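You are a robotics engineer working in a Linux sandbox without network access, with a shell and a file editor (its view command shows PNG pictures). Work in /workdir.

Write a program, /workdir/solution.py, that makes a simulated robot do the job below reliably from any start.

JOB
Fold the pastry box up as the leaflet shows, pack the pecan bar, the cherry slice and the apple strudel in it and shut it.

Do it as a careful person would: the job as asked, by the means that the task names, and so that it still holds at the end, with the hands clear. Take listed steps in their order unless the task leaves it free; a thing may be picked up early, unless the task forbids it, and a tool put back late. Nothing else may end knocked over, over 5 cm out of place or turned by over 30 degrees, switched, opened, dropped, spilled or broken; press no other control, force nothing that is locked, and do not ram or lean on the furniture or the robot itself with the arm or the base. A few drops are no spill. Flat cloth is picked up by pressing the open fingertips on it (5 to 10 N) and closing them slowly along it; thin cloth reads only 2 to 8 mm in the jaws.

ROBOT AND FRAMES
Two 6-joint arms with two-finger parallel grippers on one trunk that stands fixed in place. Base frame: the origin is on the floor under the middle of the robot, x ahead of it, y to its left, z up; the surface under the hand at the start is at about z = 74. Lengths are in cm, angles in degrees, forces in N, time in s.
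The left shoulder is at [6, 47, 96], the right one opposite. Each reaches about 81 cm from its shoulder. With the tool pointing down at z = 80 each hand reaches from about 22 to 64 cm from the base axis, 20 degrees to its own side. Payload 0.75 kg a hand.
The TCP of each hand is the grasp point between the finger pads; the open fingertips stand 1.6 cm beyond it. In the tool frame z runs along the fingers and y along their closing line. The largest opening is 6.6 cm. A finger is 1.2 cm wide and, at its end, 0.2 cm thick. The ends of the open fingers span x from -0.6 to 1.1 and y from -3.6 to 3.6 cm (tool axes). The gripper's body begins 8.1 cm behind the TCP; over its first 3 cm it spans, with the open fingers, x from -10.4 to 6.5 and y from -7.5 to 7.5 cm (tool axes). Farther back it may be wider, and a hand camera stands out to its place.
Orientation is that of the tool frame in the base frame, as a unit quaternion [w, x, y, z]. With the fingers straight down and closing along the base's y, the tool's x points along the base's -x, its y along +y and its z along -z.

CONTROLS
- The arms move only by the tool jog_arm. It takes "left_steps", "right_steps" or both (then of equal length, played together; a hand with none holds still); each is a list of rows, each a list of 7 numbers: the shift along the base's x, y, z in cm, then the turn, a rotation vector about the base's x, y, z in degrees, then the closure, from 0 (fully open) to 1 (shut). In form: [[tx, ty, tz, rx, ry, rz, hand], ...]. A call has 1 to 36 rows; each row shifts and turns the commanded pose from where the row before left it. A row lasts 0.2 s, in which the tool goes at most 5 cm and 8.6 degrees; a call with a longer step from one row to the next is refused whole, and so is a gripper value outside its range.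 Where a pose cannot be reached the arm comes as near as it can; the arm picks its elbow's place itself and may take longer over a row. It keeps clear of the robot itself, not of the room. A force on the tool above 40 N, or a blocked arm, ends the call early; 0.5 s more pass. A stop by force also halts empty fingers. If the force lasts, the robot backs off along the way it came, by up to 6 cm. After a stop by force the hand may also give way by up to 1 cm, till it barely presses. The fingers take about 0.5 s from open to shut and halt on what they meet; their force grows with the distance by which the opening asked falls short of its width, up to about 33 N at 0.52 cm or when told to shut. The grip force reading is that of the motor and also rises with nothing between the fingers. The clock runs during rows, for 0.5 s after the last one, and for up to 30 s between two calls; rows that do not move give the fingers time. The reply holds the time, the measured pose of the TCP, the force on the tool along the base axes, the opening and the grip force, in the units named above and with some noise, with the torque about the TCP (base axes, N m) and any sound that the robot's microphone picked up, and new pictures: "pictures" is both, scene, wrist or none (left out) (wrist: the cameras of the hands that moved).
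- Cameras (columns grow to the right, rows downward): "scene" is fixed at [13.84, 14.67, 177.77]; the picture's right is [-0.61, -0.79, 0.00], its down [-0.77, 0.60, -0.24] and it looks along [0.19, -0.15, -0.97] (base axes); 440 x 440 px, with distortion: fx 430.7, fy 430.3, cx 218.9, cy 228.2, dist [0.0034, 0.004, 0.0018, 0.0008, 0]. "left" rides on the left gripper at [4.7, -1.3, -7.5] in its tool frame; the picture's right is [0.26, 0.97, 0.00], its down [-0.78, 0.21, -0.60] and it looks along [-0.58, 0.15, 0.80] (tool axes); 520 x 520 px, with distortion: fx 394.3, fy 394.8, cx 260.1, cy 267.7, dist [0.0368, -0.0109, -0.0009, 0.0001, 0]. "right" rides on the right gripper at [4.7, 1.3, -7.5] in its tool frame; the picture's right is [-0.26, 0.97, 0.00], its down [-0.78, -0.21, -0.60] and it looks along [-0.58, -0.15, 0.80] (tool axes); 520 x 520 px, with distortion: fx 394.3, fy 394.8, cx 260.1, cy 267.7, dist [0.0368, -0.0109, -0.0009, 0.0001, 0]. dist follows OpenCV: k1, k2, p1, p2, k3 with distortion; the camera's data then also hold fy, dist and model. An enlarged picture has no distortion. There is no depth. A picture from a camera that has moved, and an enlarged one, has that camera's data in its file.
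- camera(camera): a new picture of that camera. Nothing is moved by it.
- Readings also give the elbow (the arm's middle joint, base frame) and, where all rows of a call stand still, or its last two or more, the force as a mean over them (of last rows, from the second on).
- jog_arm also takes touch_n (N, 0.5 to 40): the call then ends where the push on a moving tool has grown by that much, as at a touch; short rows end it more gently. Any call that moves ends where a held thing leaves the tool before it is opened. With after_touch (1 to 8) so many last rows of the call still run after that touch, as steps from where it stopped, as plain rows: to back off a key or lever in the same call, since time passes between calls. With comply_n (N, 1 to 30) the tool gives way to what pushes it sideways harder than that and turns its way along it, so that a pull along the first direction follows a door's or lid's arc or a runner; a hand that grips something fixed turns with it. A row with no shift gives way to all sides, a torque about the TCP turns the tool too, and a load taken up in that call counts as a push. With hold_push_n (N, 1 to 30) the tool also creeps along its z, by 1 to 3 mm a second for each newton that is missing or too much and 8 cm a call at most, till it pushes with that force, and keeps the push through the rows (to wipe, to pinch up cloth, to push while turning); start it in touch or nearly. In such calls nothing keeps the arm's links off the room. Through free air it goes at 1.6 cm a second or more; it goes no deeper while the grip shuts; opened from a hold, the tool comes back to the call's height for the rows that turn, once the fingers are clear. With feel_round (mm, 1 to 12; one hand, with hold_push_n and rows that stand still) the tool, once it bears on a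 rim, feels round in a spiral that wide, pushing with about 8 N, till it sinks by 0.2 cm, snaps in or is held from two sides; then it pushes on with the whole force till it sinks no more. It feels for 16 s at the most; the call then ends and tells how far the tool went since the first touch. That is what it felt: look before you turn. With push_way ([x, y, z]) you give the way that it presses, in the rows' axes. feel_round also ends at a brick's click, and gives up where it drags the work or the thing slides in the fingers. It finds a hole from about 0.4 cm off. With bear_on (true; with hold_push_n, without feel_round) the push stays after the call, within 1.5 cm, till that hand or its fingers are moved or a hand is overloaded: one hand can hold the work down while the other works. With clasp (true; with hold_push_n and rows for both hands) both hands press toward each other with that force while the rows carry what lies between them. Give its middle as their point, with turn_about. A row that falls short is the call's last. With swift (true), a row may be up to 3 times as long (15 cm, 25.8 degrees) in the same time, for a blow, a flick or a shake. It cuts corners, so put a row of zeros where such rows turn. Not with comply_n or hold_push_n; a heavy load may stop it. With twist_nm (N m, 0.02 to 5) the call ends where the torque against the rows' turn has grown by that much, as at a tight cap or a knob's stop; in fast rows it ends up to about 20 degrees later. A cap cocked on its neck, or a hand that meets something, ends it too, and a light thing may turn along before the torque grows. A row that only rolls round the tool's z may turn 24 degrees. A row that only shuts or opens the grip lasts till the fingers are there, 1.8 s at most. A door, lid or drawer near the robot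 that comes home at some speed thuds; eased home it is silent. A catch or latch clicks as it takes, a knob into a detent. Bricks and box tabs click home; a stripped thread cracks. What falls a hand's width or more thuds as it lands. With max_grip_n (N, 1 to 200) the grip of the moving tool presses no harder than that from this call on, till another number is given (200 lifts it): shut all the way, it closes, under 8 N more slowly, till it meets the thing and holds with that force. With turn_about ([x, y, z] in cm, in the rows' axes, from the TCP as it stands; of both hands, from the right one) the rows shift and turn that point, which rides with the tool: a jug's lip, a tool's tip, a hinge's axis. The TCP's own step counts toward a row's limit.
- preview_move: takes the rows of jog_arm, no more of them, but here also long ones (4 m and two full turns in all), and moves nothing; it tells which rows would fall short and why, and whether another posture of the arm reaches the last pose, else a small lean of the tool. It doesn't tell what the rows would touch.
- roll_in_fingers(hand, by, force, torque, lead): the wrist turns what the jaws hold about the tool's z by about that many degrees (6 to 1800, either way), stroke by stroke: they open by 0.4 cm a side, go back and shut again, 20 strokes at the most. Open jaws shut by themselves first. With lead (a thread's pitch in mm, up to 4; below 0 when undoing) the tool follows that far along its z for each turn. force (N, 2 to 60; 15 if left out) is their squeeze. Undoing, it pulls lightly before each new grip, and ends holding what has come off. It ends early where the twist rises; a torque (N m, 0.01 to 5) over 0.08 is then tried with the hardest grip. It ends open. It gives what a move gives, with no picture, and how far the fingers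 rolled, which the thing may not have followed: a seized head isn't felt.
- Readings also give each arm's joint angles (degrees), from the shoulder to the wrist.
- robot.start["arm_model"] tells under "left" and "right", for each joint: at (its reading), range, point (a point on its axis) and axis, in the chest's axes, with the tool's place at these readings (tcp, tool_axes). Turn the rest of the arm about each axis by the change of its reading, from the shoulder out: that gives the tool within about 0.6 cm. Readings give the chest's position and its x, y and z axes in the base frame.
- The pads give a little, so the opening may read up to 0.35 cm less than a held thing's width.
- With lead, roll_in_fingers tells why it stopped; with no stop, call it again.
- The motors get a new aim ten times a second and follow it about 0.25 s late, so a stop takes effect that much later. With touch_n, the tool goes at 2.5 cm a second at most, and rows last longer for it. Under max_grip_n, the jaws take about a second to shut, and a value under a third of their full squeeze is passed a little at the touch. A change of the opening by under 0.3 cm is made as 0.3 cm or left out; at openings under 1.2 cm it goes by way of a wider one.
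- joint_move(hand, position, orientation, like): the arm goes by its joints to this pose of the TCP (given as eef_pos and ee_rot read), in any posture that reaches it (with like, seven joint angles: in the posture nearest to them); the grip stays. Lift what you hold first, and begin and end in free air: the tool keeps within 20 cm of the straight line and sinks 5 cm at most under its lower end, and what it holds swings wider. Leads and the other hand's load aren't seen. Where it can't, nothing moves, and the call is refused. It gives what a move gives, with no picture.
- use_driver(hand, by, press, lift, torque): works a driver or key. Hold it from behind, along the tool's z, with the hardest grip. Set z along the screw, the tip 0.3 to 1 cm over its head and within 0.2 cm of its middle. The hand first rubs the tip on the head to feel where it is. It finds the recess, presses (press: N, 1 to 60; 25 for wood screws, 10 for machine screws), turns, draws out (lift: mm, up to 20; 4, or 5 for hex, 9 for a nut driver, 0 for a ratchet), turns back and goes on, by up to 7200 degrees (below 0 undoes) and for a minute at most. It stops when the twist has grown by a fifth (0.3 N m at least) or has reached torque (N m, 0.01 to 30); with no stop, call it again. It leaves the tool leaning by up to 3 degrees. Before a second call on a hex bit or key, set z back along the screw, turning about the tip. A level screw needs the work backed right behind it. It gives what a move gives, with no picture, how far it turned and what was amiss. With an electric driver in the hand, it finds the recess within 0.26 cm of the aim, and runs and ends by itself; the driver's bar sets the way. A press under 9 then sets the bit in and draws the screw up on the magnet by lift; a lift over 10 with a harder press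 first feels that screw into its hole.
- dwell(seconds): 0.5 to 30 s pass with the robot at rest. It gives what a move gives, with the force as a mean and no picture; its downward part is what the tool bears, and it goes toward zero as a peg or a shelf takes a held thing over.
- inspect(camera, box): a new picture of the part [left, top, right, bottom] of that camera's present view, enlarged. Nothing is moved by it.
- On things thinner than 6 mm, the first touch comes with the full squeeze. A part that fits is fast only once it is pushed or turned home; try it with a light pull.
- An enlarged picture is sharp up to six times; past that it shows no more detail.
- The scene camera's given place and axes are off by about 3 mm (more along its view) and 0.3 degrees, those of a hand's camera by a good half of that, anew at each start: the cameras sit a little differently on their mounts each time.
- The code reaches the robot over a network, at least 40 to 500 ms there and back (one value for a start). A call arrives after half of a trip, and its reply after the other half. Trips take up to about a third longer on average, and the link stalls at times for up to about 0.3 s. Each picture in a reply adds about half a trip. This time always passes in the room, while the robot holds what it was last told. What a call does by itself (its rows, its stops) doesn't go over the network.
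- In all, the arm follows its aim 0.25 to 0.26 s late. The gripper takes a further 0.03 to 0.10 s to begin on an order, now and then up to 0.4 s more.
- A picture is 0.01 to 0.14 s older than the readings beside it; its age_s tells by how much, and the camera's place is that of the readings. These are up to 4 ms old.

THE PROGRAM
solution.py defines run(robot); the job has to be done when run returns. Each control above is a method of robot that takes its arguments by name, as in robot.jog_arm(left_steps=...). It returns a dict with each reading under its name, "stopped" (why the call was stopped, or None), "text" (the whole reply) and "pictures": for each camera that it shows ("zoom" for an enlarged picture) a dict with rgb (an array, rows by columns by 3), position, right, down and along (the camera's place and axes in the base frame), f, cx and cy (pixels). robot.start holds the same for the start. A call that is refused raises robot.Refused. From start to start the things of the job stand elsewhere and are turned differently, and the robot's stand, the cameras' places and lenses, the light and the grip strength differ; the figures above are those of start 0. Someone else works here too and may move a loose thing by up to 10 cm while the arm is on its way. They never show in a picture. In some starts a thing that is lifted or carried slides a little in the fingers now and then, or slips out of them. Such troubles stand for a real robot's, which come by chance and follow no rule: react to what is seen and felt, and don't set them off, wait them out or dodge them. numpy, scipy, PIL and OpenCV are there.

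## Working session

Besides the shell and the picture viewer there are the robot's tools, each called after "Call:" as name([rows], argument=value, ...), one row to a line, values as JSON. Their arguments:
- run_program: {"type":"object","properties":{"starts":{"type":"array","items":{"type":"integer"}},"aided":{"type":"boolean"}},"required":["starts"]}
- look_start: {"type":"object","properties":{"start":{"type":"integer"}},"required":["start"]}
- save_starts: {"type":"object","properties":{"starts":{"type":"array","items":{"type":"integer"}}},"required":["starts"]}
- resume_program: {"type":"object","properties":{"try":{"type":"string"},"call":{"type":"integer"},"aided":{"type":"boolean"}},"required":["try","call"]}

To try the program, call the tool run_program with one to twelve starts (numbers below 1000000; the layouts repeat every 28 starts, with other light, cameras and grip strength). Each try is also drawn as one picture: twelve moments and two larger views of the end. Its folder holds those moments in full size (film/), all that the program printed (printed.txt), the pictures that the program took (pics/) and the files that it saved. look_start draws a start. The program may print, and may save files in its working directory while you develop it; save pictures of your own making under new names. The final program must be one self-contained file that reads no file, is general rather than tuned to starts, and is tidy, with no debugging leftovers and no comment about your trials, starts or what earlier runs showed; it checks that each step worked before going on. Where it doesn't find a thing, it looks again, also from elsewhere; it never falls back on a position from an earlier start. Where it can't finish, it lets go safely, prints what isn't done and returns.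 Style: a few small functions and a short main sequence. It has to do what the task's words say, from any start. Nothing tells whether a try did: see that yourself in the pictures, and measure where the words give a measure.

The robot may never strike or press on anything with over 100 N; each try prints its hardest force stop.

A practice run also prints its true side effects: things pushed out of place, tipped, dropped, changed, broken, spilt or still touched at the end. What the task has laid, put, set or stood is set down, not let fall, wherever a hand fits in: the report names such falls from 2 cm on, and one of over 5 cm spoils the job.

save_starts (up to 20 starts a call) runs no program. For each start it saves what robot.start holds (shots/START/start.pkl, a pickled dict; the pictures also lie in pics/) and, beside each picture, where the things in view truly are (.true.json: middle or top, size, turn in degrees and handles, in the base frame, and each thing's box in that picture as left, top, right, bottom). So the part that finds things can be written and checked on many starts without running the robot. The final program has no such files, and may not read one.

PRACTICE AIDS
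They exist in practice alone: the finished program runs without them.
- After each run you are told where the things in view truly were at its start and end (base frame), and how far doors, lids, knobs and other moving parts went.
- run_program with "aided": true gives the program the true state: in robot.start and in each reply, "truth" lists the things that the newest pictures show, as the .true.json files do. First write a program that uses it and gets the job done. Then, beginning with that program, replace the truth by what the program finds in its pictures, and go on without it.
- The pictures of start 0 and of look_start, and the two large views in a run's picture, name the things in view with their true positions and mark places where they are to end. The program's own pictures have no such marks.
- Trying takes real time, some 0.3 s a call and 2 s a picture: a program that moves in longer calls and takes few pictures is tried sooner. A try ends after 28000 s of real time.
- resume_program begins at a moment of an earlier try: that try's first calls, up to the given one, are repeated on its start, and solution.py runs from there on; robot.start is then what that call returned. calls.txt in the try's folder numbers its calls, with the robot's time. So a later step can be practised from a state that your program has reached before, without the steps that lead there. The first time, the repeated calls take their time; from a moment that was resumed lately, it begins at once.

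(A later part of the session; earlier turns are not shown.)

```bash
cd /workdir/dev; cat src/30_arm.py src/40_fold.py
```

```text
# ---------------------------------------------------------------- the arms
OPEN = 6.6
FRICTION = np.array([0.08, 0.68, 0.38, 0.15, 0.2, 0.15])
GIVE = np.array([0.7, 0.19, 0.19, 0.9, 0.13, 2.0])


class Arm:
    """Moves one hand in true poses: makes up for its joints' offsets, sag and friction."""

    def __init__(self, cell, hand):
        self.cell, self.hand = cell, hand
        self.errors = np.zeros(12)
        self.grip = 0.0
        self.forget_aim()

    def read(self, name):
        return np.array(self.cell.reply[f'{self.hand}_{name}'], float)

    def read_pose(self):
        return self.read('eef_pos'), Rotation.from_quat(np.roll(self.read('ee_rot'), -1)).as_matrix()

    def read_joints(self):
        return ik(self.hand, *self.read_pose())

    def forget_aim(self):
        """After a stop the robot holds the hand where it is, by an aim that can only be guessed."""
        self.q, self.load, self.way, self.trim = self.read_joints(), np.zeros(3), np.zeros(6), np.zeros(6)
        self.sent, self.guessed = self.aim(self.q), True

    def true(self, q):
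        p, R = fk(self.hand, q + self.errors[:6])
        return p + self.errors[6:9], R

    def pose(self):
        return self.true(self.read_joints())

    def tip(self):
        """Where the point between the fingertips is, in the box's frame."""
        p, R = self.pose()
        return (p + R @ fingertip() - self.cell.box.p) @ self.cell.box.R

    def goal(self):
        return self.true(self.q)

    def joints(self, p, R):
        return ik(self.hand, p - self.errors[6:9], R) - self.errors[:6]

    def leeway(self, *poses):
        return min(leeway(self.joints(p, R)) for p, R in poses)

    def aim(self, q):
        """The pose to ask for so that the joints come to rest at q, pushing with the load."""
        self.way = np.clip(self.way + (q - self.q) / 0.2, -1, 1)
        self.q = q
        elbow, _, tcp, _ = chain(self.hand, q)
        sag = np.zeros(6)
        sag[1:3] = -0.023 * np.hypot(*(tcp - SHOULDER[self.hand])[:2]), -0.012 * np.hypot(*(tcp - elbow)[:2])
        push = GIVE * (self.load @ jacobian(self.hand, q)[3:]) * 1.8 / np.pi if self.load.any() else 0
        return fk(self.hand, np.clip(q + sag + push + FRICTION * self.way + self.trim, *LIMITS.T))

    def rows(self, q):
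        p, R = self.aim(q)
        shift, spin = p - self.sent[0], rvec(R @ self.sent[1].T)
        n = int(max(np.linalg.norm(shift) / 4.9, np.linalg.norm(spin) / 8.5)) + 1
        self.sent = p, R
        return [[float(x) for x in (*shift / n, *spin / n, self.grip)]] * n

    def follow(self, poses, step=3.0, turn=6.0, rest=0, **options):
        """Straight through the poses; a pose may have a new opening as its third entry."""
        path, (p, R), grip = [], self.goal(), self.grip
        for pose in poses:
            shift, spin = pose[0] - p, rvec(pose[1] @ R.T)
            new_grip = float(np.clip(1 - pose[2] / OPEN, 0, 1)) if len(pose) > 2 else grip
            n = int(max(np.linalg.norm(shift) / step, np.linalg.norm(spin) / turn)) + 1
            path += [(self.joints(p + t * shift, rv(t * spin) @ R), grip + t * (new_grip - grip))
                     for t in np.arange(1, n + 1) / n]
            p, R, grip = pose[0], pose[1], new_grip
        return self.play(path + path[-1:] * rest, **options)

    def play(self, path, load=None, **options):
        """Runs (joints, grip) pairs while the load goes to a new one. Tells whether the arm got through."""
        if min(leeway(q) for q, _ in path) < -1:
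            raise Trouble(f'the {self.hand} hand cannot reach')
        loads = np.linspace(self.load, self.load if load is None else load, len(path) + 1)[1:]
        rows = []
        for (q, self.grip), self.load in zip(path, loads):
            rows += self.rows(q)
        for start in range(0, len(rows), 36):
            reply = self.cell.call('jog_arm', **{self.hand + '_steps': rows[start:start + 36]}, pictures='none', **options)
            self.cell.trace(self)  #dev
            if reply['stopped'] or 'out of reach' in reply['text']:
                self.forget_aim()
                if reply['stopped']:
                    self.other().recover()
                return False
        return True

    def other(self):
        return self.cell.left if self.hand == 'right' else self.cell.right

    def recover(self):
        """A stop takes the aim from both arms: takes up this one's push again."""
        load = self.load
        self.forget_aim()
        if load.any():
            self.push(load)

    def move(self, p, R, **options):
        return self.follow([(p, R)], **options)

    def swing(self, p, R):
        """A long way through free air, the wrist going round the way that its joints allow."""
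        self.wake()
        start, end = self.q, self.joints(p, R)
        p0 = self.goal()[0]
        n = int(max(np.linalg.norm(p - p0) / 3.2, np.abs(end - start)[[0, 3, 4, 5]].sum() / 7)) + 1
        path = []
        for t in np.arange(1, n + 1) / n:
            q = start + t * (end - start)
            straight = self.joints(p0 + t * (p - p0), self.true(q)[1])
            path.append((straight if leeway(straight) > 0 else q, self.grip))
        return self.play(path)

    def settle(self, within=0.15, tries=3):
        """Takes out what the hand is still off its goal, in free air."""
        for _ in range(tries):
            (p, R), (p0, R0) = self.pose(), self.goal()
            if np.linalg.norm(p - p0) < within and np.linalg.norm(rvec(R @ R0.T)) < 4 * within:
                break
            miss = self.q - self.read_joints()
            wrong = np.abs(miss) > 0.06
            self.trim = np.clip(self.trim + np.where(miss * self.way > 0.5 * np.abs(miss), miss, 0.4 * miss) * wrong, -1.5, 1.5)
            self.way = np.where(wrong, np.sign(miss), self.way)
            self.play([(self.q, self.grip)])

    def set_opening(self, opening, rest=2, **options):
        self.grip = float(np.clip(1 - opening / OPEN, 0, 1))
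        return self.play([(self.q, self.grip)] * (1 + rest), **options)

    def push(self, load):
        """Stays where it is and pushes with this force."""
        return self.play([(self.q, self.grip)] * (1 + int(np.linalg.norm(load - self.load) / 4)), load=load)

    def wake(self):
        """In free air, replaces a guessed aim by a known one."""
        if not self.guessed:
            return
        p, R = self.aim(self.q)
        self.cell.call('joint_move', hand=self.hand, position=p.tolist(),
                       orientation=np.roll(Rotation.from_matrix(R).as_quat(), 1).tolist())
        self.sent, self.guessed = (p, R), False

    def view(self):
        """A new picture from this hand's camera, placed where the camera truly is."""
        picture = self.cell.call('camera', camera=self.hand)['pictures'][self.hand]
        return self.placed(picture)

    def placed(self, picture):
        (p0, R0), (p, R) = self.read_pose(), self.pose()
        eye = p + R @ (R0.T @ (picture['position'] - p0) + self.errors[9:])
        axes = R @ R0.T @ np.column_stack([picture['right'], picture['down'], picture['along']])
        return View(picture, eye, axes, (p, R), self.read('opening'))


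class Cell:
    """The robot, and one estimate (a Kalman filter) of both arms' errors and the box's state."""
    ERRORS = {'left': slice(0, 12), 'right': slice(12, 24)}
    BOX = 24

    def __init__(self, robot):
        self.robot, self.reply, self.clicks = robot, robot.start, 0
        self.calls, self.truth, self.verbose, self.shots = 0, {}, 0, []  #dev
        self.take_truth()  #dev
        self.left, self.right = Arm(self, 'left'), Arm(self, 'right')
        self.box = Box([40, 12, TABLE], np.eye(3))
        arm = [1, 0.6, 0.6, 2.8, 2.5, 2.8, 0.6, 0.4, 0.3, 0.15, 0.15, 0.15]
        self.cov = np.diag(np.array(arm * 2 + [9, 9, 25] + [0.1] * len(CREASES)) ** 2)

    def call(self, name, **arguments):
        try:
            reply = getattr(self.robot, name)(**arguments)
        except self.robot.Refused as refusal:
            raise Trouble(f'{name} was refused: {refusal}')
        self.reply = {**self.reply, **reply}
        self.clicks += 'click' in reply['text']
        self.calls += 1; self.take_truth(); self.snap()  #dev
        return reply

    def doubt(self, shift=0.0, turn=0.0, **creases):
        """Notes that the box may have been moved, and its creases bent, by about so much."""
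        spread = [shift, shift, turn] + [creases.get(name.replace(' ', '_'), 0) for name in CREASES]
        self.cov[self.BOX:, self.BOX:] += np.diag(np.square(spread))

    def expect(self, name, angle, spread):
        """Notes where a crease should be now."""
        i = self.BOX + 3 + CREASES.index(name)
        self.cov[i] = self.cov[:, i] = 0
        self.box.angles[name], self.cov[i, i] = angle, spread ** 2

    def spread(self, name):
        return np.sqrt(self.cov.diagonal()[self.BOX + 3 + CREASES.index(name)])

    def look(self, arm, view=None, reach=0, turn=0):
        """Fits the box to a picture from the hand's camera. Tells whether it was found there.

        With reach and turn it is sought that far from where it was thought to be."""
        view = view or arm.view()
        p, R = arm.pose()
        cov, found = self.cov.copy(), []
        if reach:
            place = slice(self.BOX, self.BOX + 3)
            cov[place] = cov[:, place] = 0
            cov[place, place] = np.diag(np.square([2.5, 2.5, 6]))
        for box in candidates(view, self.box, reach, turn) if reach else [self.box]:
            A = np.zeros((6 + len(CREASES), len(cov)))
            A[:6, self.ERRORS[arm.hand]] = -np.hstack(
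                [jacobian(arm.hand, arm.read_joints()), np.eye(6)[:, 3:], np.vstack([0 * R, R])])
            A[3:5, self.BOX:self.BOX + 2] = np.eye(2)
            A[:6, self.BOX + 2] = [*UP, *np.cross(UP, p - box.p) * np.pi / 180]
            A[6:, self.BOX + 3:] = np.eye(len(CREASES))
            prior = A @ cov @ A.T + np.diag(np.square([0.25] * 3 + [0.06] * 3 + [0.3] * len(CREASES)))
            found.append((*fit(view, box, p, prior), box, A, prior))
        score, step, posterior, quality, box, A, prior = max(found, key=lambda f: f[0])
        self.shot(view, box.stepped(step, p), quality)  #dev
        if quality < 0.38:
            log('   look FAILED', round(quality, 2), view.scores)  #dev
            return False
        self.box, self.cov = box, cov
        gain = self.cov @ A.T @ np.linalg.inv(prior)
        change = gain @ step
        self.cov = self.cov - gain @ (prior - posterior) @ gain.T
        for other in (self.left, self.right):
            other.errors += change[self.ERRORS[other.hand]]
        x, y, yaw, *angles = change[self.BOX:]
        self.box = self.box.stepped(np.array([0, 0, yaw, x, y, 0, *angles]), self.box.p)
        self.compare(f'look{len(self.shots) - 1} q={quality:.2f} {round(score)} {view.scores} step {step[:6].round(1)}')  #dev
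        return True

    def at(self, *xyz):
        return self.box.point(xyz)


# ---------------------------------------------------------------- looking and travelling
SAFE = TABLE + 14
AHEAD, LEFT = np.eye(3)[:2]


def travel(arm, p, R, height=SAFE):
    """Up, across and down to the pose."""
    p0, R0 = arm.goal()
    if p0[2] < height - 1:
        arm.move(np.array([*p0[:2], height]), R0)
    arm.swing(np.array([*p[:2], max(p[2], height)]), R)
    if p[2] < height:
        arm.move(p, R)


def homeward(arm, point):
    return unit((SHOULDER[arm.hand] - point) * [1, 1, 0])


def leaning(arm, point, closing, toward, tilt):
    """Tool axes: leaning by tilt toward a direction, the hand's flat side facing its shoulder."""
    R = frame(-UP * cosd(tilt) - toward * sind(tilt), closing)
    return R if np.cross(R[:, 1], -UP) @ homeward(arm, point) > 0 else R @ Rz(180)


def easiest(arm, choices, poses, ease=16):
    """The first choice whose poses are reached with ease, or else the one that comes nearest to that."""
    rooms = [min(ease, arm.leeway(*[pose[:2] for pose in poses(choice)])) for choice in choices]
    if max(rooms) < 1:
        raise Trouble(f'the {arm.hand} hand cannot reach')
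    return choices[int(np.argmax(rooms))]


def posture(arm, points, closing, toward=None, least=0):
    """The most upright tool axes with which the fingertips reach all the points with ease."""
    toward = homeward(arm, points[0]) if toward is None else toward
    choices = [leaning(arm, points[0], closing, toward, tilt) for tilt in range(least, 50, 2)]
    return easiest(arm, choices, lambda R: [put(fingertip(), p, R) for p in points])


def overlook(point, heading, distance, lean=15):
    """A pose from which the hand's camera, turned toward heading, has the point in its clear middle."""
    R = Rz(heading) @ Ry(lean) @ frame(-UP, LEFT)
    return put(np.array([4.7, 0, -7.5]) + distance * unit([-0.45, 0, 0.89]), point, R)


def survey(arm, point, distance=30, veer=0):
    """Takes the open hand to where its camera has a good view of the point."""
    heading = atand(*-homeward(arm, point)[1::-1]) + veer
    lean = next((a for a in range(15, -30, -3) if arm.leeway(overlook(point, heading, distance, a)) > 15), -30)
    p, R = overlook(point, heading, distance, lean)
    travel(arm, p + UP * max(0, TABLE + 11 - p[2]), R)
    if arm.read('opening') < OPEN - 0.4:
        arm.set_opening(OPEN)


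def find_blank(cell):
    arm = cell.left
    for place, heading in (((40, 20), -10), ((38, 22), -60), ((45, 10), 20)):
        travel(arm, *overlook([*place, TABLE], heading, 42))
        if cell.look(arm, reach=22, turn=60):
            return
    raise Trouble('the box blank was not found')


def locate(cell, arm):
    """Updates the box from where the hand is. If it is not where it was, seeks it; then tells False."""
    cell.doubt(0.1, 0.2)
    if cell.look(arm):
        return True
    for veer in (0, -35, 35):
        survey(arm, cell.at(0, 3, 0), 38, veer)
        if cell.look(arm, reach=13, turn=32):
            return False
    raise Trouble('the box was lost from sight')


def inspect(cell, arm, x, y, distance=28, veer=0):
    """Looks at this part of the box."""
    for _ in range(3):
        survey(arm, cell.at(x, y, 2), distance, veer)
        if locate(cell, arm):
            return
    raise Trouble('the box cannot be made out')


def park(arm):
    s = 1 if arm.hand == 'left' else -1
    travel(arm, np.array([30.0, 34 * s, 102]), leaning(arm, np.array([30.0, 34 * s, 0]), LEFT, AHEAD, 0))


# ---------------------------------------------------------------- moving and holding the box
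def press_on(arm, point, R, force):
    """Sets the shut fingertips on the point and pushes down."""
    travel(arm, *put(fingertip(), point + 8 * UP, R))
    arm.set_opening(0.2, max_grip_n=SQUEEZE)
    arm.move(*put(fingertip(), point + UP, R), step=1.5)
    arm.settle(0.25)
    arm.move(*put(fingertip(), point, R), step=0.4)
    arm.push(-force * UP)


def lift_off(arm, height=9):
    arm.push(np.zeros(3))
    p, R = arm.goal()
    arm.move(p + height * UP, R, step=1.5)


def slide(cell, place):
    """Drags the blank, unturned, with a fingertip."""
    arm, start = cell.left, cell.at(0, 11, THICK)
    shift = (place - cell.box.p) * [1, 1, 0]
    R = posture(arm, [start, start + shift], cell.box.R[:, 0])
    press_on(arm, start, R, 10)
    arm.move(*put(fingertip(), start + shift, R), step=0.8, load=-10 * UP + 4 * unit(shift))
    lift_off(arm)
    cell.box.p += shift
    cell.doubt(1, 4)


def carry(cell, place, yaw=0.0):
    """Takes the box by its left side and slides it to the place, turned by yaw."""
    arm, box = cell.left, cell.box
    grasp = np.array([-8.4, 3, 3.0])
    spot = box.point([-11.2, 3, THICK / 2], 'left')
    end = Rz(yaw) @ grasp + place
    R = posture(arm, [spot, end], box.R[:, 0], box.R[:, 1])
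    turn = Rz(yaw) @ box.R.T
    travel(arm, *put(fingertip(), spot + 8 * UP, R))
    arm.follow([(*put(fingertip(), spot + 3 * UP, R), 4), put(fingertip(), spot, R)], step=1)
    arm.set_opening(0, 3, max_grip_n=15)
    gripped = arm.read('opening') > 0.1
    arm.move(*put(fingertip(), spot + 0.4 * UP, R))
    arm.move(*put(fingertip(), end + 0.3 * UP, turn @ R), step=1, turn=2.5, rest=1)
    arm.set_opening(4)
    lift_off(arm)
    arm.set_opening(OPEN, 0)
    box.p, box.R = np.array(place, float), Rz(yaw)
    cell.doubt(1, 3, left=2)


def hold(cell, arm):
    """Holds the base down from this arm's own end of the box."""
    s = 1 if arm.hand == 'left' else -1
    point = cell.at(0, 6 * s, THICK)
    toward = unit(s * cell.box.R[:, 1] + homeward(arm, point))
    press_on(arm, point, posture(arm, [point], cell.box.R[:, 0], toward, 28), 22)
```

```bash
cd /workdir/dev; cat src/50_crease.py src/60_walls.py
```

```text
# ---------------------------------------------------------------- creasing a panel that lies on the table
PRESS, BITE, SQUEEZE, ROCK = 24.0, 16.0, 11.0, 44.0


def rest_angle(peak):
    """Where a crease springs back to after it was bent this far."""
    return 0.62 * max(0, peak - 12)


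class Pinch:
    """One fingertip stands on the card inside a crease; the other takes the panel's edge and,
    as the hand rocks inward and shuts, carries it up and over."""

    def __init__(self, cell, arm, name, along, width):
        self.cell, self.arm, self.name, self.along, self.width = cell, arm, name, along, width
        self.aim()
        self.side = max((1, -1), key=self.room)

    def aim(self):
        parent, point, axis, _ = PANELS['top' if self.name == 'inner' else self.name]
        box = self.cell.box
        self.angle = angle = box.angles[self.name]
        self.out = box.R @ np.cross(UP, [*axis, 0])
        self.inset = min(OPEN - 0.45 - self.width * cosd(max(0, angle - 8)) - angle / 150, 0.85 * self.width)
        self.anchor = box.point([*(point + np.abs(axis) * self.along), THICK], parent) - self.inset * self.out
        self.load = -PRESS * (UP + 0.25 * self.out)

    def room(self, side):
        self.side = side
        return self.arm.leeway(self.pose(0, OPEN, 6), self.lookout(),
                               *[self.pose(tilt, 4) for tilt in np.linspace(0, ROCK, 9)])

    def pose(self, tilt, opening, lift=0.0):
        R = rv(tilt * np.cross(self.out, UP)) @ frame(-UP, self.side * self.out)
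        return put(fingertip(-self.side, opening), self.anchor + lift * UP, R)

    def lookout(self):
        """A pose from which the camera sees the panel aslant."""
        p, R = self.pose(15, OPEN, 11)
        return p - 5 * self.out, R

    def opening_for(self, angle, tilt):
        """The opening at which the outer finger has the panel at this angle."""
        r = np.linspace(0, self.width, 200)
        u = r * cosd(angle) + THICK / 2 * sind(angle) + self.inset
        z = r * sind(angle) - THICK / 2 * (cosd(angle) + 1)
        across, up = u * cosd(tilt) + z * sind(tilt), z * cosd(tilt) - u * sind(tilt)
        return (across - 0.05 * up)[up >= 0].max(initial=0.4)

    def planted(self):
        p, R = self.arm.pose()
        return p + R @ fingertip(-self.side, self.arm.read('opening'))

    def rock(self, tilt, opening, asked, squeeze=SQUEEZE, rest=2):
        """Turns about the planted fingertip, keeping up its push, and gives the new opening."""
        short = PRESS - self.arm.read('contact_force')[2]
        self.load[2] = np.clip(self.load[2] - 0.6 * short, -PRESS - 9, -PRESS + 9)
        if not self.arm.follow([(*self.pose(tilt, opening), asked)], turn=2, rest=rest, load=self.load.copy(),
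                               max_grip_n=squeeze):
            self.arm.push(self.load.copy())
        return self.arm.read('opening')

    def plant(self):
        """Stands the inner fingertip on the card, the outer one just off the table. Gives the tilt."""
        arm, tilt, axis = self.arm, 1.0, np.cross(self.out, UP)
        arm.wake()
        arm.follow([self.pose(tilt, OPEN, 6), self.pose(tilt, OPEN, 0.8)], step=1.6)
        arm.settle()
        arm.move(*self.pose(tilt, OPEN), step=0.4)
        arm.push(-PRESS * UP)
        on_one = arm.read('torque') @ axis
        while self.angle < 22 and tilt > -7:
            arm.move(*self.pose(tilt - 0.7, OPEN), rest=1)
            if arm.read('torque') @ axis > on_one + 0.8:
                break
            tilt -= 0.7
        arm.move(*self.pose(tilt, OPEN), rest=2, load=self.load.copy())
        return tilt

    def pry(self, tilt):
        """Bites the edge of a low panel and rocks till it slips. Gives the tilt and the angle reached."""
        level, reached, squeeze = tilt, 0, BITE if self.angle < 3.5 else SQUEEZE
        opening = self.rock(tilt, 6.1, 4.0, squeeze, rest=5)
        while tilt < ROCK - 5 and opening > 4.4:
            reached = self.angle + (tilt - level + 3) * 6.1 / self.width
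            tilt += 6
            opening = self.rock(tilt, opening - 0.1, 4.0, squeeze, rest=1)
        return tilt, reached

    def close(self, tilt, peak):
        """Shuts the fingers on a raised panel, rocking inward. Gives the tilt and the angle reached."""
        opening = asked = OPEN
        for _ in range(24):
            goal = self.opening_for(92 + (peak - 92) * tilt / ROCK, tilt)
            if opening > asked + 0.25 or opening < goal + 0.2:
                if tilt >= ROCK:
                    break
                tilt = min(ROCK, tilt + 7)
                goal = self.opening_for(92 + (peak - 92) * tilt / ROCK, tilt)
            asked = max(goal - 0.1, opening - 0.7)
            NOTE.append(f'a{tilt:.0f} ask{asked:.1f} goal{goal:.1f}')  #dev
            opening = self.rock(tilt, opening - 0.2, asked)
        return tilt, peak

    def fold(self, peak):
        arm, tilt = self.arm, self.plant()
        first = self.planted()
        tilt, reached = self.pry(tilt) if self.angle < 30 else self.close(tilt, peak)
        arm.grip = 1 - arm.read('opening') / OPEN
        arm.follow([(*self.pose(tilt, OPEN), OPEN)], step=0.3, rest=2, load=-0.6 * PRESS * UP)
        self.cell.box.p += (self.planted() - first) * [1, 1, 0]
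        arm.push(np.zeros(3))
        arm.follow([self.pose(tilt, OPEN, 6), self.lookout()])
        return max(self.angle, rest_angle(reached))


def crease(cell, arm, name, along, width, peak, enough):
    """Folds a panel over, as often as it takes till it stays at enough degrees."""
    for _ in range(10):
        if cell.box.angles[name] >= enough:
            return
        pinch = Pinch(cell, arm, name, along, width)
        if np.linalg.norm(arm.goal()[0] - pinch.lookout()[0]) > 4:
            travel(arm, *pinch.lookout())
            if not locate(cell, arm):
                continue
            pinch.aim()
        angle = pinch.fold(peak)
        log('   expect', name, round(angle))  #dev
        cell.doubt(0.8, 2.5)
        cell.expect(name, angle, 8 + angle / 6)
        locate(cell, arm)
    raise Trouble(f'the {name} panel does not stay up')


# ---------------------------------------------------------------- the ears and the front wall
def fold_ear(cell, arm, name):
    """One finger sweeps the ear half way in; the other then pinches it flat against the side.

    Tells whether both layers of card were felt between the fingers."""
    sx, sy = np.sign(PANELS[name][3][0])
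    out, end = sx * cell.box.R[:, 0], sy * cell.box.R[:, 1]
    corner = cell.at(8.4 * sx, 8.6 * sy, 0)

    def poses(R, stations):
        return [(*put(fingertip(), corner + (inner + outer) / 2 * out + beyond * end + z * UP, R), outer - inner)
                for inner, outer, beyond, z in stations]
    sweep = [(x - 5.6, x, y, 1.2) for x, y in ((3, 3.7), (0.3, 3.7), (-1.4, 3.7), (-2.6, 2.9), (-3.4, 1.4), (-3.5, -0.6))]
    change = [(-8.8, -3.2, 4.2, 1.6), (-1.7, 3.9, 5.4, 2)]
    pinch = [(-1.7, 3.4, 2.6, 2), (-2.7, 2.4, 0.6, 2), (-2.7, 2.4, -1.2, 2), (-2.4, 1.1, -2.8, 2), (-0.6, 0.6, -2.8, 2)]
    choices = [leaning(arm, corner, out, end, tilt) for tilt in range(26, 44, 2)]
    R = easiest(arm, choices, lambda R: poses(R, sweep + change + pinch))
    p = poses(R, sweep)[0][0]
    travel(arm, p + 6 * UP, R, height=TABLE + 11)
    arm.set_opening(5.6, 0, max_grip_n=SQUEEZE)
    arm.move(p + UP, R, step=1.5)
    arm.settle(0.25)
    arm.follow(poses(R, sweep), step=0.8, rest=1)
    arm.follow(poses(R, change), step=1.5)
    arm.follow(poses(R, pinch[:3]), step=0.8)
    arm.follow(poses(R, pinch[3:]), step=0.25)
    arm.set_opening(0, 4)
    felt = arm.read('opening')
    log('felt', felt)  #dev
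    arm.follow(poses(R, [(-3, 1.4, -2.8, 2)]), step=0.25, rest=1)
    arm.follow(poses(R, [(-3.2, 2.4, 3, 2), (-3.2, 2.4, 4, 8)]), step=1.2)
    cell.expect(name, 88, 12)
    cell.doubt(0.3, 1.5, **{PANELS[name][0]: 5})


def fold_ears(cell, arm, holder, end):
    if not holder.load.any():
        hold(cell, holder)
        inspect(cell, arm, 0, 9 if end == 'back' else -9)
    for side in ('left', 'right'):
        fold_ear(cell, arm, f'{side} {end} ear')
    inspect(cell, arm, 0, 9 if end == 'back' else -9)


def roll_poses(arm, box):
    """The leading finger lifts the front by its inner wall and rolls that over; the other backs the wall."""
    box, (X, Y, _) = box.copy(), box.R.T
    edge = box.point([3, -18.4, 0], 'inner')
    low = np.array([*edge[:2], TABLE + 0.7])
    stations = [(low + ahead * Y + up * UP, 36, 0.3) for ahead, up in ((-1.3, 6), (-1.3, 0), (-0.3, 0), (1.1, 1.3))]
    for front, top, inner, tilt, behind in (
            (20, 11, 50, 32, -19), (45, 10, 48, 30, -17), (66, 9, 46, 30, -14), (77, 12, 60, 30, -11),
            (80, 12, 84, 30, -10.1), (84, 22, 112, 25, -9.5), (88, 38, 124, 13, -9.2), (90, 58, 116, 4, -9.2)):
        box.angles.update(front=front, top=top, inner=inner)
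        tip = box.point([3, -17.6, 0], 'inner')
        stations.append((tip, tilt, np.clip(((tip - box.p) @ Y - behind) / cosd(tilt), 0.3, 6)))

    def poses(upright):
        lead = fingertip(np.sign(upright[:, 1] @ Y), 1) * [0, 1, 0]
        return [(*put(fingertip() + opening * lead, tip, rv(tilt * X) @ upright), opening)
                for tip, tilt, opening in stations]
    return poses(easiest(arm, [leaning(arm, edge, Y, -X, aside) for aside in range(0, 18, 2)], poses, 6))


def roll_front(cell):
    """Ends with the double wall pinched in the right hand. Tells whether the inner wall came down."""
    arm, Y = cell.right, cell.box.R[:, 1]
    above, low, *rising, flat, sloping, steep, upright = roll_poses(arm, cell.box)
    travel(arm, *above[:2], height=TABLE + 11)
    arm.set_opening(0.3, 1, max_grip_n=200)
    arm.follow([low], step=1)
    arm.settle(0.2)
    arm.follow(rising[:1], step=0.5)
    arm.follow(rising[1:2], step=0.5, load=3 * Y)
    arm.follow(rising[2:], step=0.5, turn=2)
    cell.mark('front up')  #dev
    arm.follow([flat], step=0.3, load=-10 * UP)
    for force in np.minimum(30, np.arange(16, 56, 2)):
        if arm.tip()[2] < 3.3:
            break
        arm.follow([flat], rest=6, load=-force * UP)
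    arm.follow([sloping], step=0.3, turn=2, load=-8 * UP)
    arm.follow([steep, upright], step=0.3, turn=2, load=-8 * UP)
    arm.set_opening(0, 4)
    return arm.read('opening') < 1.3


def press_tabs(cell):
    """Presses the inner crease of the wall's top till the tabs click into their slots."""
    arm, (X, Y, _) = cell.left, cell.box.R.T
    toward, clicks = cosd(60) * Y - sind(60) * X, cell.clicks
    R = frame(-UP * cosd(44) - toward * sind(44), -toward)
    crease = cell.at(-6.2, cell.right.tip()[1] + 0.25, 5.2)
    lift_off(arm, 7)
    arm.swing(*put(fingertip(), crease + 2 * UP - 9 * R[:, 2], R))
    cell.right.set_opening(0, 1, max_grip_n=8)
    for inward in (0, 0.45, -0.45, 0.9, 0.2, -0.9):
        point = crease + inward * Y
        arm.move(*put(fingertip(), point + 1.2 * UP, R), step=1, rest=1)
        arm.settle()
        arm.move(*put(fingertip(), point, R), step=0.3)
        for force in (10, 18, 24, 28, 31, 33, 33, 33):
            if arm.tip()[2] < 4.2:
                break
            arm.move(*put(fingertip(), point, R), rest=5, load=-force * UP)
        lift_off(arm, 2.5)
        if cell.clicks > clicks:
            break
    arm.move(*put(fingertip(), crease + 4 * UP - 9 * R[:, 2], R))
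    return cell.clicks > clicks


def shift_box(cell, place, yaw):
    """Slides the box by its front wall, which is between the right hand's fingers."""
    arm, box = cell.right, cell.box
    turn = Rz(yaw) @ box.R.T
    arm.push(np.zeros(3))
    arm.set_opening(0, 3, max_grip_n=20)
    p, R = arm.goal()
    arm.move(place + turn @ (p - box.p) + 0.2 * UP, turn @ R, step=1, turn=2.5, rest=1)
    arm.set_opening(3)
    lift_off(arm)
    box.p, box.R = np.array(place, float), Rz(yaw)
    cell.doubt(1, 3)
```

```bash
cd /workdir/dev; cat src/70_pack.py src/75_lid.py src/90_dev.py; cat m1.py; cat off.py
```

```text
# ---------------------------------------------------------------- the pastries
PAD = np.array([0.42, 0, 1.0])
SOFT = 3.5


def find_pastry(cell, name):
    cell.right.view()
    t = cell.truth[name]
    return np.array([*t['centre'][:2], t['foot_top_z'][1]]), t['yaw'], t['size'][2]


def pack(cell, name, lowered, laid):
    arm, box = cell.right, cell.box
    top, yaw, height = find_pastry(cell, name)
    X, Y, _ = box.R.T
    spot = cell.at(lowered, 0.2, THICK + height - 0.7)
    turn = Rz(yaw) @ box.R.T

    def poses(choice):
        R, flip = choice
        return [put(PAD, point + z * UP, S) for z in (0, 7) for point, S in ((top - 0.7 * UP, Rz(flip) @ turn @ R), (spot, R))]
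    choices = [(leaning(arm, spot, X, -Y, tilt), flip) for tilt in range(0, 40, 3) for flip in (0, 180)]
    choice = easiest(arm, choices, poses, 12)
    grasp, place, over_grasp, over_place = poses(choice)
    log('tilt', np.degrees(np.arccos(-choice[0][2, 2])), choice[1], arm.leeway(*poses(choice)))  #dev
    travel(arm, *over_grasp)
    arm.set_opening(6, 0)
    arm.view()
    arm.move(grasp[0] + 2.5 * UP, grasp[1], step=1.5)
    arm.settle(0.2)
    arm.move(*grasp, step=0.7)
    arm.set_opening(0, 6, max_grip_n=SOFT)
    width = arm.read('opening')
    arm.move(*over_grasp, step=1.2)
    arm.swing(*over_place)
    locate(cell, arm)
    R = place[1]
    for x, z, step in ((lowered, 3.2, 1.2), (lowered, 0.3, 0.6), (laid, 0.3, 0.3), (laid, 0, 0.3)):
        arm.move(*put(PAD, cell.at(x, 0.2, THICK + height - 0.7 + z), R), step=step)
        if z > 1:
            arm.settle(0.15)
    arm.set_opening(width + 0.7, 3)
    lift_off(arm, 8)


# ---------------------------------------------------------------- the lid
WING = {'left wing': 85, 'right wing': 85}


def bent(box, **angles):
    box = box.copy()
    box.angles.update(angles)
    return box


def wing_pose(box, name, back=0.0):
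    """The pose in which the fingers have the wing at the angle at which it enters the box and rubs on its side."""
    s, (X, Y, _) = np.sign(PANELS[name][1][0]), box.R.T
    R = frame(-UP * cosd(40) - Y * sind(40), X)
    R = rv(0.85 * back * X) @ rv(s * (90 - WING[name]) * Y) @ (R if R[2, 0] < 0 else R @ Rz(180))
    box = bent(box, back=back, lid=back / 20, **{name: WING[name]})
    return put(fingertip(), box.point([9.4 * s, 22.4, THICK / 2], name), R)


def take_wing(cell, name):
    arm, (p, R) = cell.left, wing_pose(cell.box, name)
    travel(arm, p + 6 * UP, R, height=TABLE + 9)
    arm.set_opening(3.5, 0, max_grip_n=8)
    arm.move(p + 0.2 * UP, R, step=1)
    arm.settle(0.12, 4)
    arm.set_opening(0, 4)
    cell.expect(name, WING[name], 1.5)


def guard_pose(cell, opening, lift=0.0):
    point, Y = cell.at(0, -8.5, 5.0 + lift), cell.box.R[:, 1]
    R = leaning(cell.right, point, Y, -Y, 45)
    return put(fingertip(-np.sign(R[2, 1]), opening), point, R)


def raise_lid(cell):
    """Sets both wings, and lifts the lid by the left one while the right hand holds the front wall down."""
    arm = cell.left
    take_wing(cell, 'right wing')
    arm.set_opening(3.5)
    p, R = guard_pose(cell, 0)
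    press_on(cell.right, p + R @ fingertip(), R, 8)
    take_wing(cell, 'left wing')
    arm.follow([wing_pose(cell.box, 'left wing', back) for back in np.linspace(8, 80, 10)], step=1, turn=3)
    arm.set_opening(4)


def shut_poses(arm, box):
    """The fingertip on the lid's outer face: low down till the back wall stands, then sliding outward."""
    X, Y, _ = box.R.T
    stations = [(8, 0, 20, 58), (16, 0, 12, 58), (40, 5, 11, 58), (52, 14, 10, 56), (60, 24, 9, 54), (66, 28, 5, 52), (72, 30, 3.5, 50), (80, 32, 3.2, 48),
                (91, 33, 3.2, 45), (91, 45, 3.8, 45), (91, 60, 5, 45), (90, 72, 7, 45), (90, 78, 9, 45), (90, 85, 10.5, 45)]
    upright = leaning(arm, box.p, X, -X, 0)
    return [put(fingertip(), bent(box, back=back, lid=lid).point([0, 13.4 + u, -0.35], 'lid'), rv(-tilt * X) @ upright)
            for back, lid, u, tilt in stations]


def shut_lid(cell):
    arm, guard, Y = cell.left, cell.right, cell.box.R[:, 1]
    raise_lid(cell)
    cell.call('camera', camera='scene'); cell.mark('raised')  #dev
    first, *poses, tucked = shut_poses(arm, cell.box)
    lift_off(arm, 4)
    arm.swing(first[0] + 15 * UP + 3 * Y, first[1])
    arm.set_opening(0.2, 0, max_grip_n=SQUEEZE)
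    arm.follow([first, *poses[:7]], step=1.2, turn=3)
    for pose in poses[7:]:
        arm.move(*pose, step=0.6)
        if np.linalg.norm(arm.pose()[0] - pose[0]) > 2:
            raise Trouble('the lid is stuck')
    guard.follow([(*guard_pose(cell, 1.2), 1.2)], step=0.2, rest=2)
    arm.move(*tucked, step=0.4)
    guard.push(np.zeros(3))
    guard.move(guard.goal()[0] + 8 * (UP - Y), guard.goal()[1])
    for force in (4, 10):
        arm.move(*put(fingertip(), cell.at(0, -2.5, 4.8), tucked[1]), step=0.3, rest=3, load=-force * UP)
    lift_off(arm, 14)
TN={'front':'front wall','top':'wall top','inner':'inner wall','back':'back wall','lid':'lid','flap':'lid flap','left':'left side','right':'right side','left wing':'left lid wing','right wing':'right lid wing'}
SHORT={n:''.join(w[0] for w in n.split()).upper() if ' ' in n else n for n in NAMES}
def take_truth(s):
    for t in s.reply.get('truth') or []: s.truth[t['name'].replace('pastry box ','')]=t
def true_angles(s): return {n:s.truth[TN.get(n,n)]['now'] for n in CREASES if TN.get(n,n) in s.truth}
LAST={}
def moved(t,every):
    now=np.array([*t['centre'][:2],t['yaw']/3])
    if not every and np.abs(now-LAST.get('@',0)).max()<0.45: return ''
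    LAST['@']=now; return f" @{t['centre'][0]},{t['centre'][1]},{t['yaw']:.0f}"
def state(s,every=False):
    try: return state0(s,every)
    finally: LAST.update(true_angles(s))
def state0(s,every):
    t=s.truth.get('pastry box')
    return (' '.join(f'{SHORT[n]}={a:.1f}' for n,a in true_angles(s).items() if abs(a)>2.5 and (every or abs(a-LAST.get(n,0))>0.25))+moved(t,every)+(f" z{t['centre'][2]} tilt{t['tilt']}" if t['tilt'] or t['centre'][2]>74.25 else '')) if t else ''
def trace(s,arm,force=False):
    r=s.reply; extra=[l[:160] for l in r['text'].split('\n') if not any(l.startswith(k) for k in ('stops so','time_s','left_','right_','chest','left joints','right joints','pictures','truth'))]
    if s.verbose or force or extra or r['stopped']:
        (p,R),(p0,R0)=arm.pose(),arm.goal(); B=s.box.R
        v=lambda a,n:','.join(f'{x:.{n}f}' for x in a)
        log(f"{s.calls}{arm.hand[0]}",v(B.T@(p+R@fingertip()-s.box.p),1),'e'+v(B.T@(p-p0),1),'F'+v(B.T@arm.read('contact_force'),0),*(['M'+v(B.T@arm.read('torque'),1),'r'+v(B.T@rvec(R@R0.T),1)] if s.verbose>1 else []),f"w{arm.read('opening'):.2f}/{arm.read('grip_force'):.0f}",NOTE.pop() if NOTE else '',state(s),(r['stopped'] or '')[:90],*extra)
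NOTE=[]
def compare(s,tag):
    ta=true_angles(s); t=s.truth.get('pastry box'); yaw=atand(s.box.R[1,0],s.box.R[0,0])
    log(f'{s.calls:3d}  ',tag,('err '+str(np.array([*(s.box.p[:2]-t['centre'][:2]),yaw-t['yaw']]).round(1))) if t else f'box {s.box.p[:2]} {yaw:.1f}',' '.join(f"{SHORT[n]}={a:.0f}±{s.spread(n):.0f}"+(f'({ta[n]:.0f})' if n in ta else '') for n,a in s.box.angles.items() if n!='base' and (s.spread(n)>1.5 or abs(a-ta.get(n,0))>1.5)))
def overlay(v,box,col=(0,0,255)):
    im=v.rgb.copy(); uv=v.linearised(box,box.p)[0]
    for (x,y) in uv: cv2.circle(im,(int(x*4+.5),int(y*4+.5)),4,col,-1,cv2.LINE_AA,2)
    return im
def shot(s,view,box,quality):
    n=len(s.shots); s.shots.append(s.calls)
    cv2.imwrite(f'fit_{s.calls:04d}.jpg',overlay(view,box)[...,::-1])
def snapshot(s):
    d={k:v for k,v in s.__dict__.items() if k not in('robot','reply','left','right','box')}
    d['box']=(s.box.p,s.box.R,s.box.angles)
    for h in('left','right'): d[h]={k:v for k,v in getattr(s,h).__dict__.items() if k!='cell'}
    return d
def mark(s,name):
    log(f'==== {name} call {s.calls} t={s.reply["time_s"]}',state(s,True)); pickle.dump(snapshot(s),open(f'ck_{name}.pkl','wb'))
SNAPS={}
REPLIES={}
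def snap(s):
    SNAPS[s.calls]=pickle.dumps(snapshot(s))
    REPLIES[s.calls]={**{k:v for k,v in s.reply.items() if k not in ('pictures','text','arm_model')},'sent':{h:getattr(s,h).sent for h in ('left','right')}}
def restore(s,d):
    s.box=Box(*d.pop('box'))
    for h in('left','right'): getattr(s,h).__dict__.update(d.pop(h))
    s.__dict__.update(d); s.take_truth()
def zoom(s,P=None,half=14):
    p=s.reply['pictures'].get('scene') if 0 else getattr(s,'scene_cam',None)
    if p is None:
        p=s.call('camera',camera='scene')['pictures']['scene']; p=s.scene_cam={k:v for k,v in p.items() if k!='rgb'}
    P=s.at(0,0,2) if P is None else P
    Q=(P-p['position'])@np.column_stack([p['right'],p['down'],p['along']]); u=p['f']*Q[:2]/Q[2]+[p['cx'],p['cy']]
    w=half*p['f']/Q[2]; u=np.clip(u,w,440-w)
    r=s.call('inspect',camera='scene',box=[int(x) for x in (u[0]-w,u[1]-w,u[0]+w,u[1]+w)])
    cv2.imwrite(f'fit_{s.calls:04d}.jpg',r['pictures']['zoom']['rgb'][...,::-1])
for f in (snap,take_truth,trace,compare,shot,mark,zoom): setattr(Cell,f.__name__,f)
def run(robot):
    cell=Cell(robot)
    if 'RESUME' in globals():
        import base64; restore(cell,pickle.loads(base64.b64decode(RESUME)))
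    try: main(cell)
    except Exception: log(traceback.format_exc()[-900:])
    pickle.dump(SNAPS,open('snaps.pkl','wb')); pickle.dump(REPLIES,open('replies.pkl','wb'))
    log('==== end call',cell.calls,'t',cell.reply['time_s'],state(cell,True))
def main(cell):
    L,Rr=cell.left,cell.right
    WING.update({'left wing':79,'right wing':85})
    inspect(cell,L,0,22,34)
    inspect(cell,Rr,0,0); cell.call("camera",camera="scene")
    cell.verbose=1
    shut_lid(cell)
    cell.call('dwell',seconds=30); cell.call("camera",camera="scene"); cell.mark('shut')
import os,glob,json,sys; os.chdir('/tmp')
for f in sorted(glob.glob('/workdir/dev/src/*.py')):
    if not f.endswith('80_main.py'): exec(compile(open(f).read(),f,'exec'))
from PIL import Image
def out(im,name='t'): Image.fromarray(im).save(f'/workdir/pics/{name}.png')
def sheet(ims,cols,sz=None,name='t'):
    ims=[cv2.resize(i,(sz,sz),interpolation=cv2.INTER_AREA) if sz else i for i in ims]
    while len(ims)%cols: ims.append(ims[0]*0)
    out(np.vstack([np.hstack(ims[i:i+cols]) for i in range(0,len(ims),cols)]),name)
class Fake:
    def __init__(s,n):
        s.start=pickle.load(open(f'/workdir/shots/{n}/start.pkl','rb')); s.th={}
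        for f in glob.glob(f'/workdir/shots/{n}/pics/*.true.json'):
            for t in json.load(open(f))['things']: s.th[t['name']]=t
```

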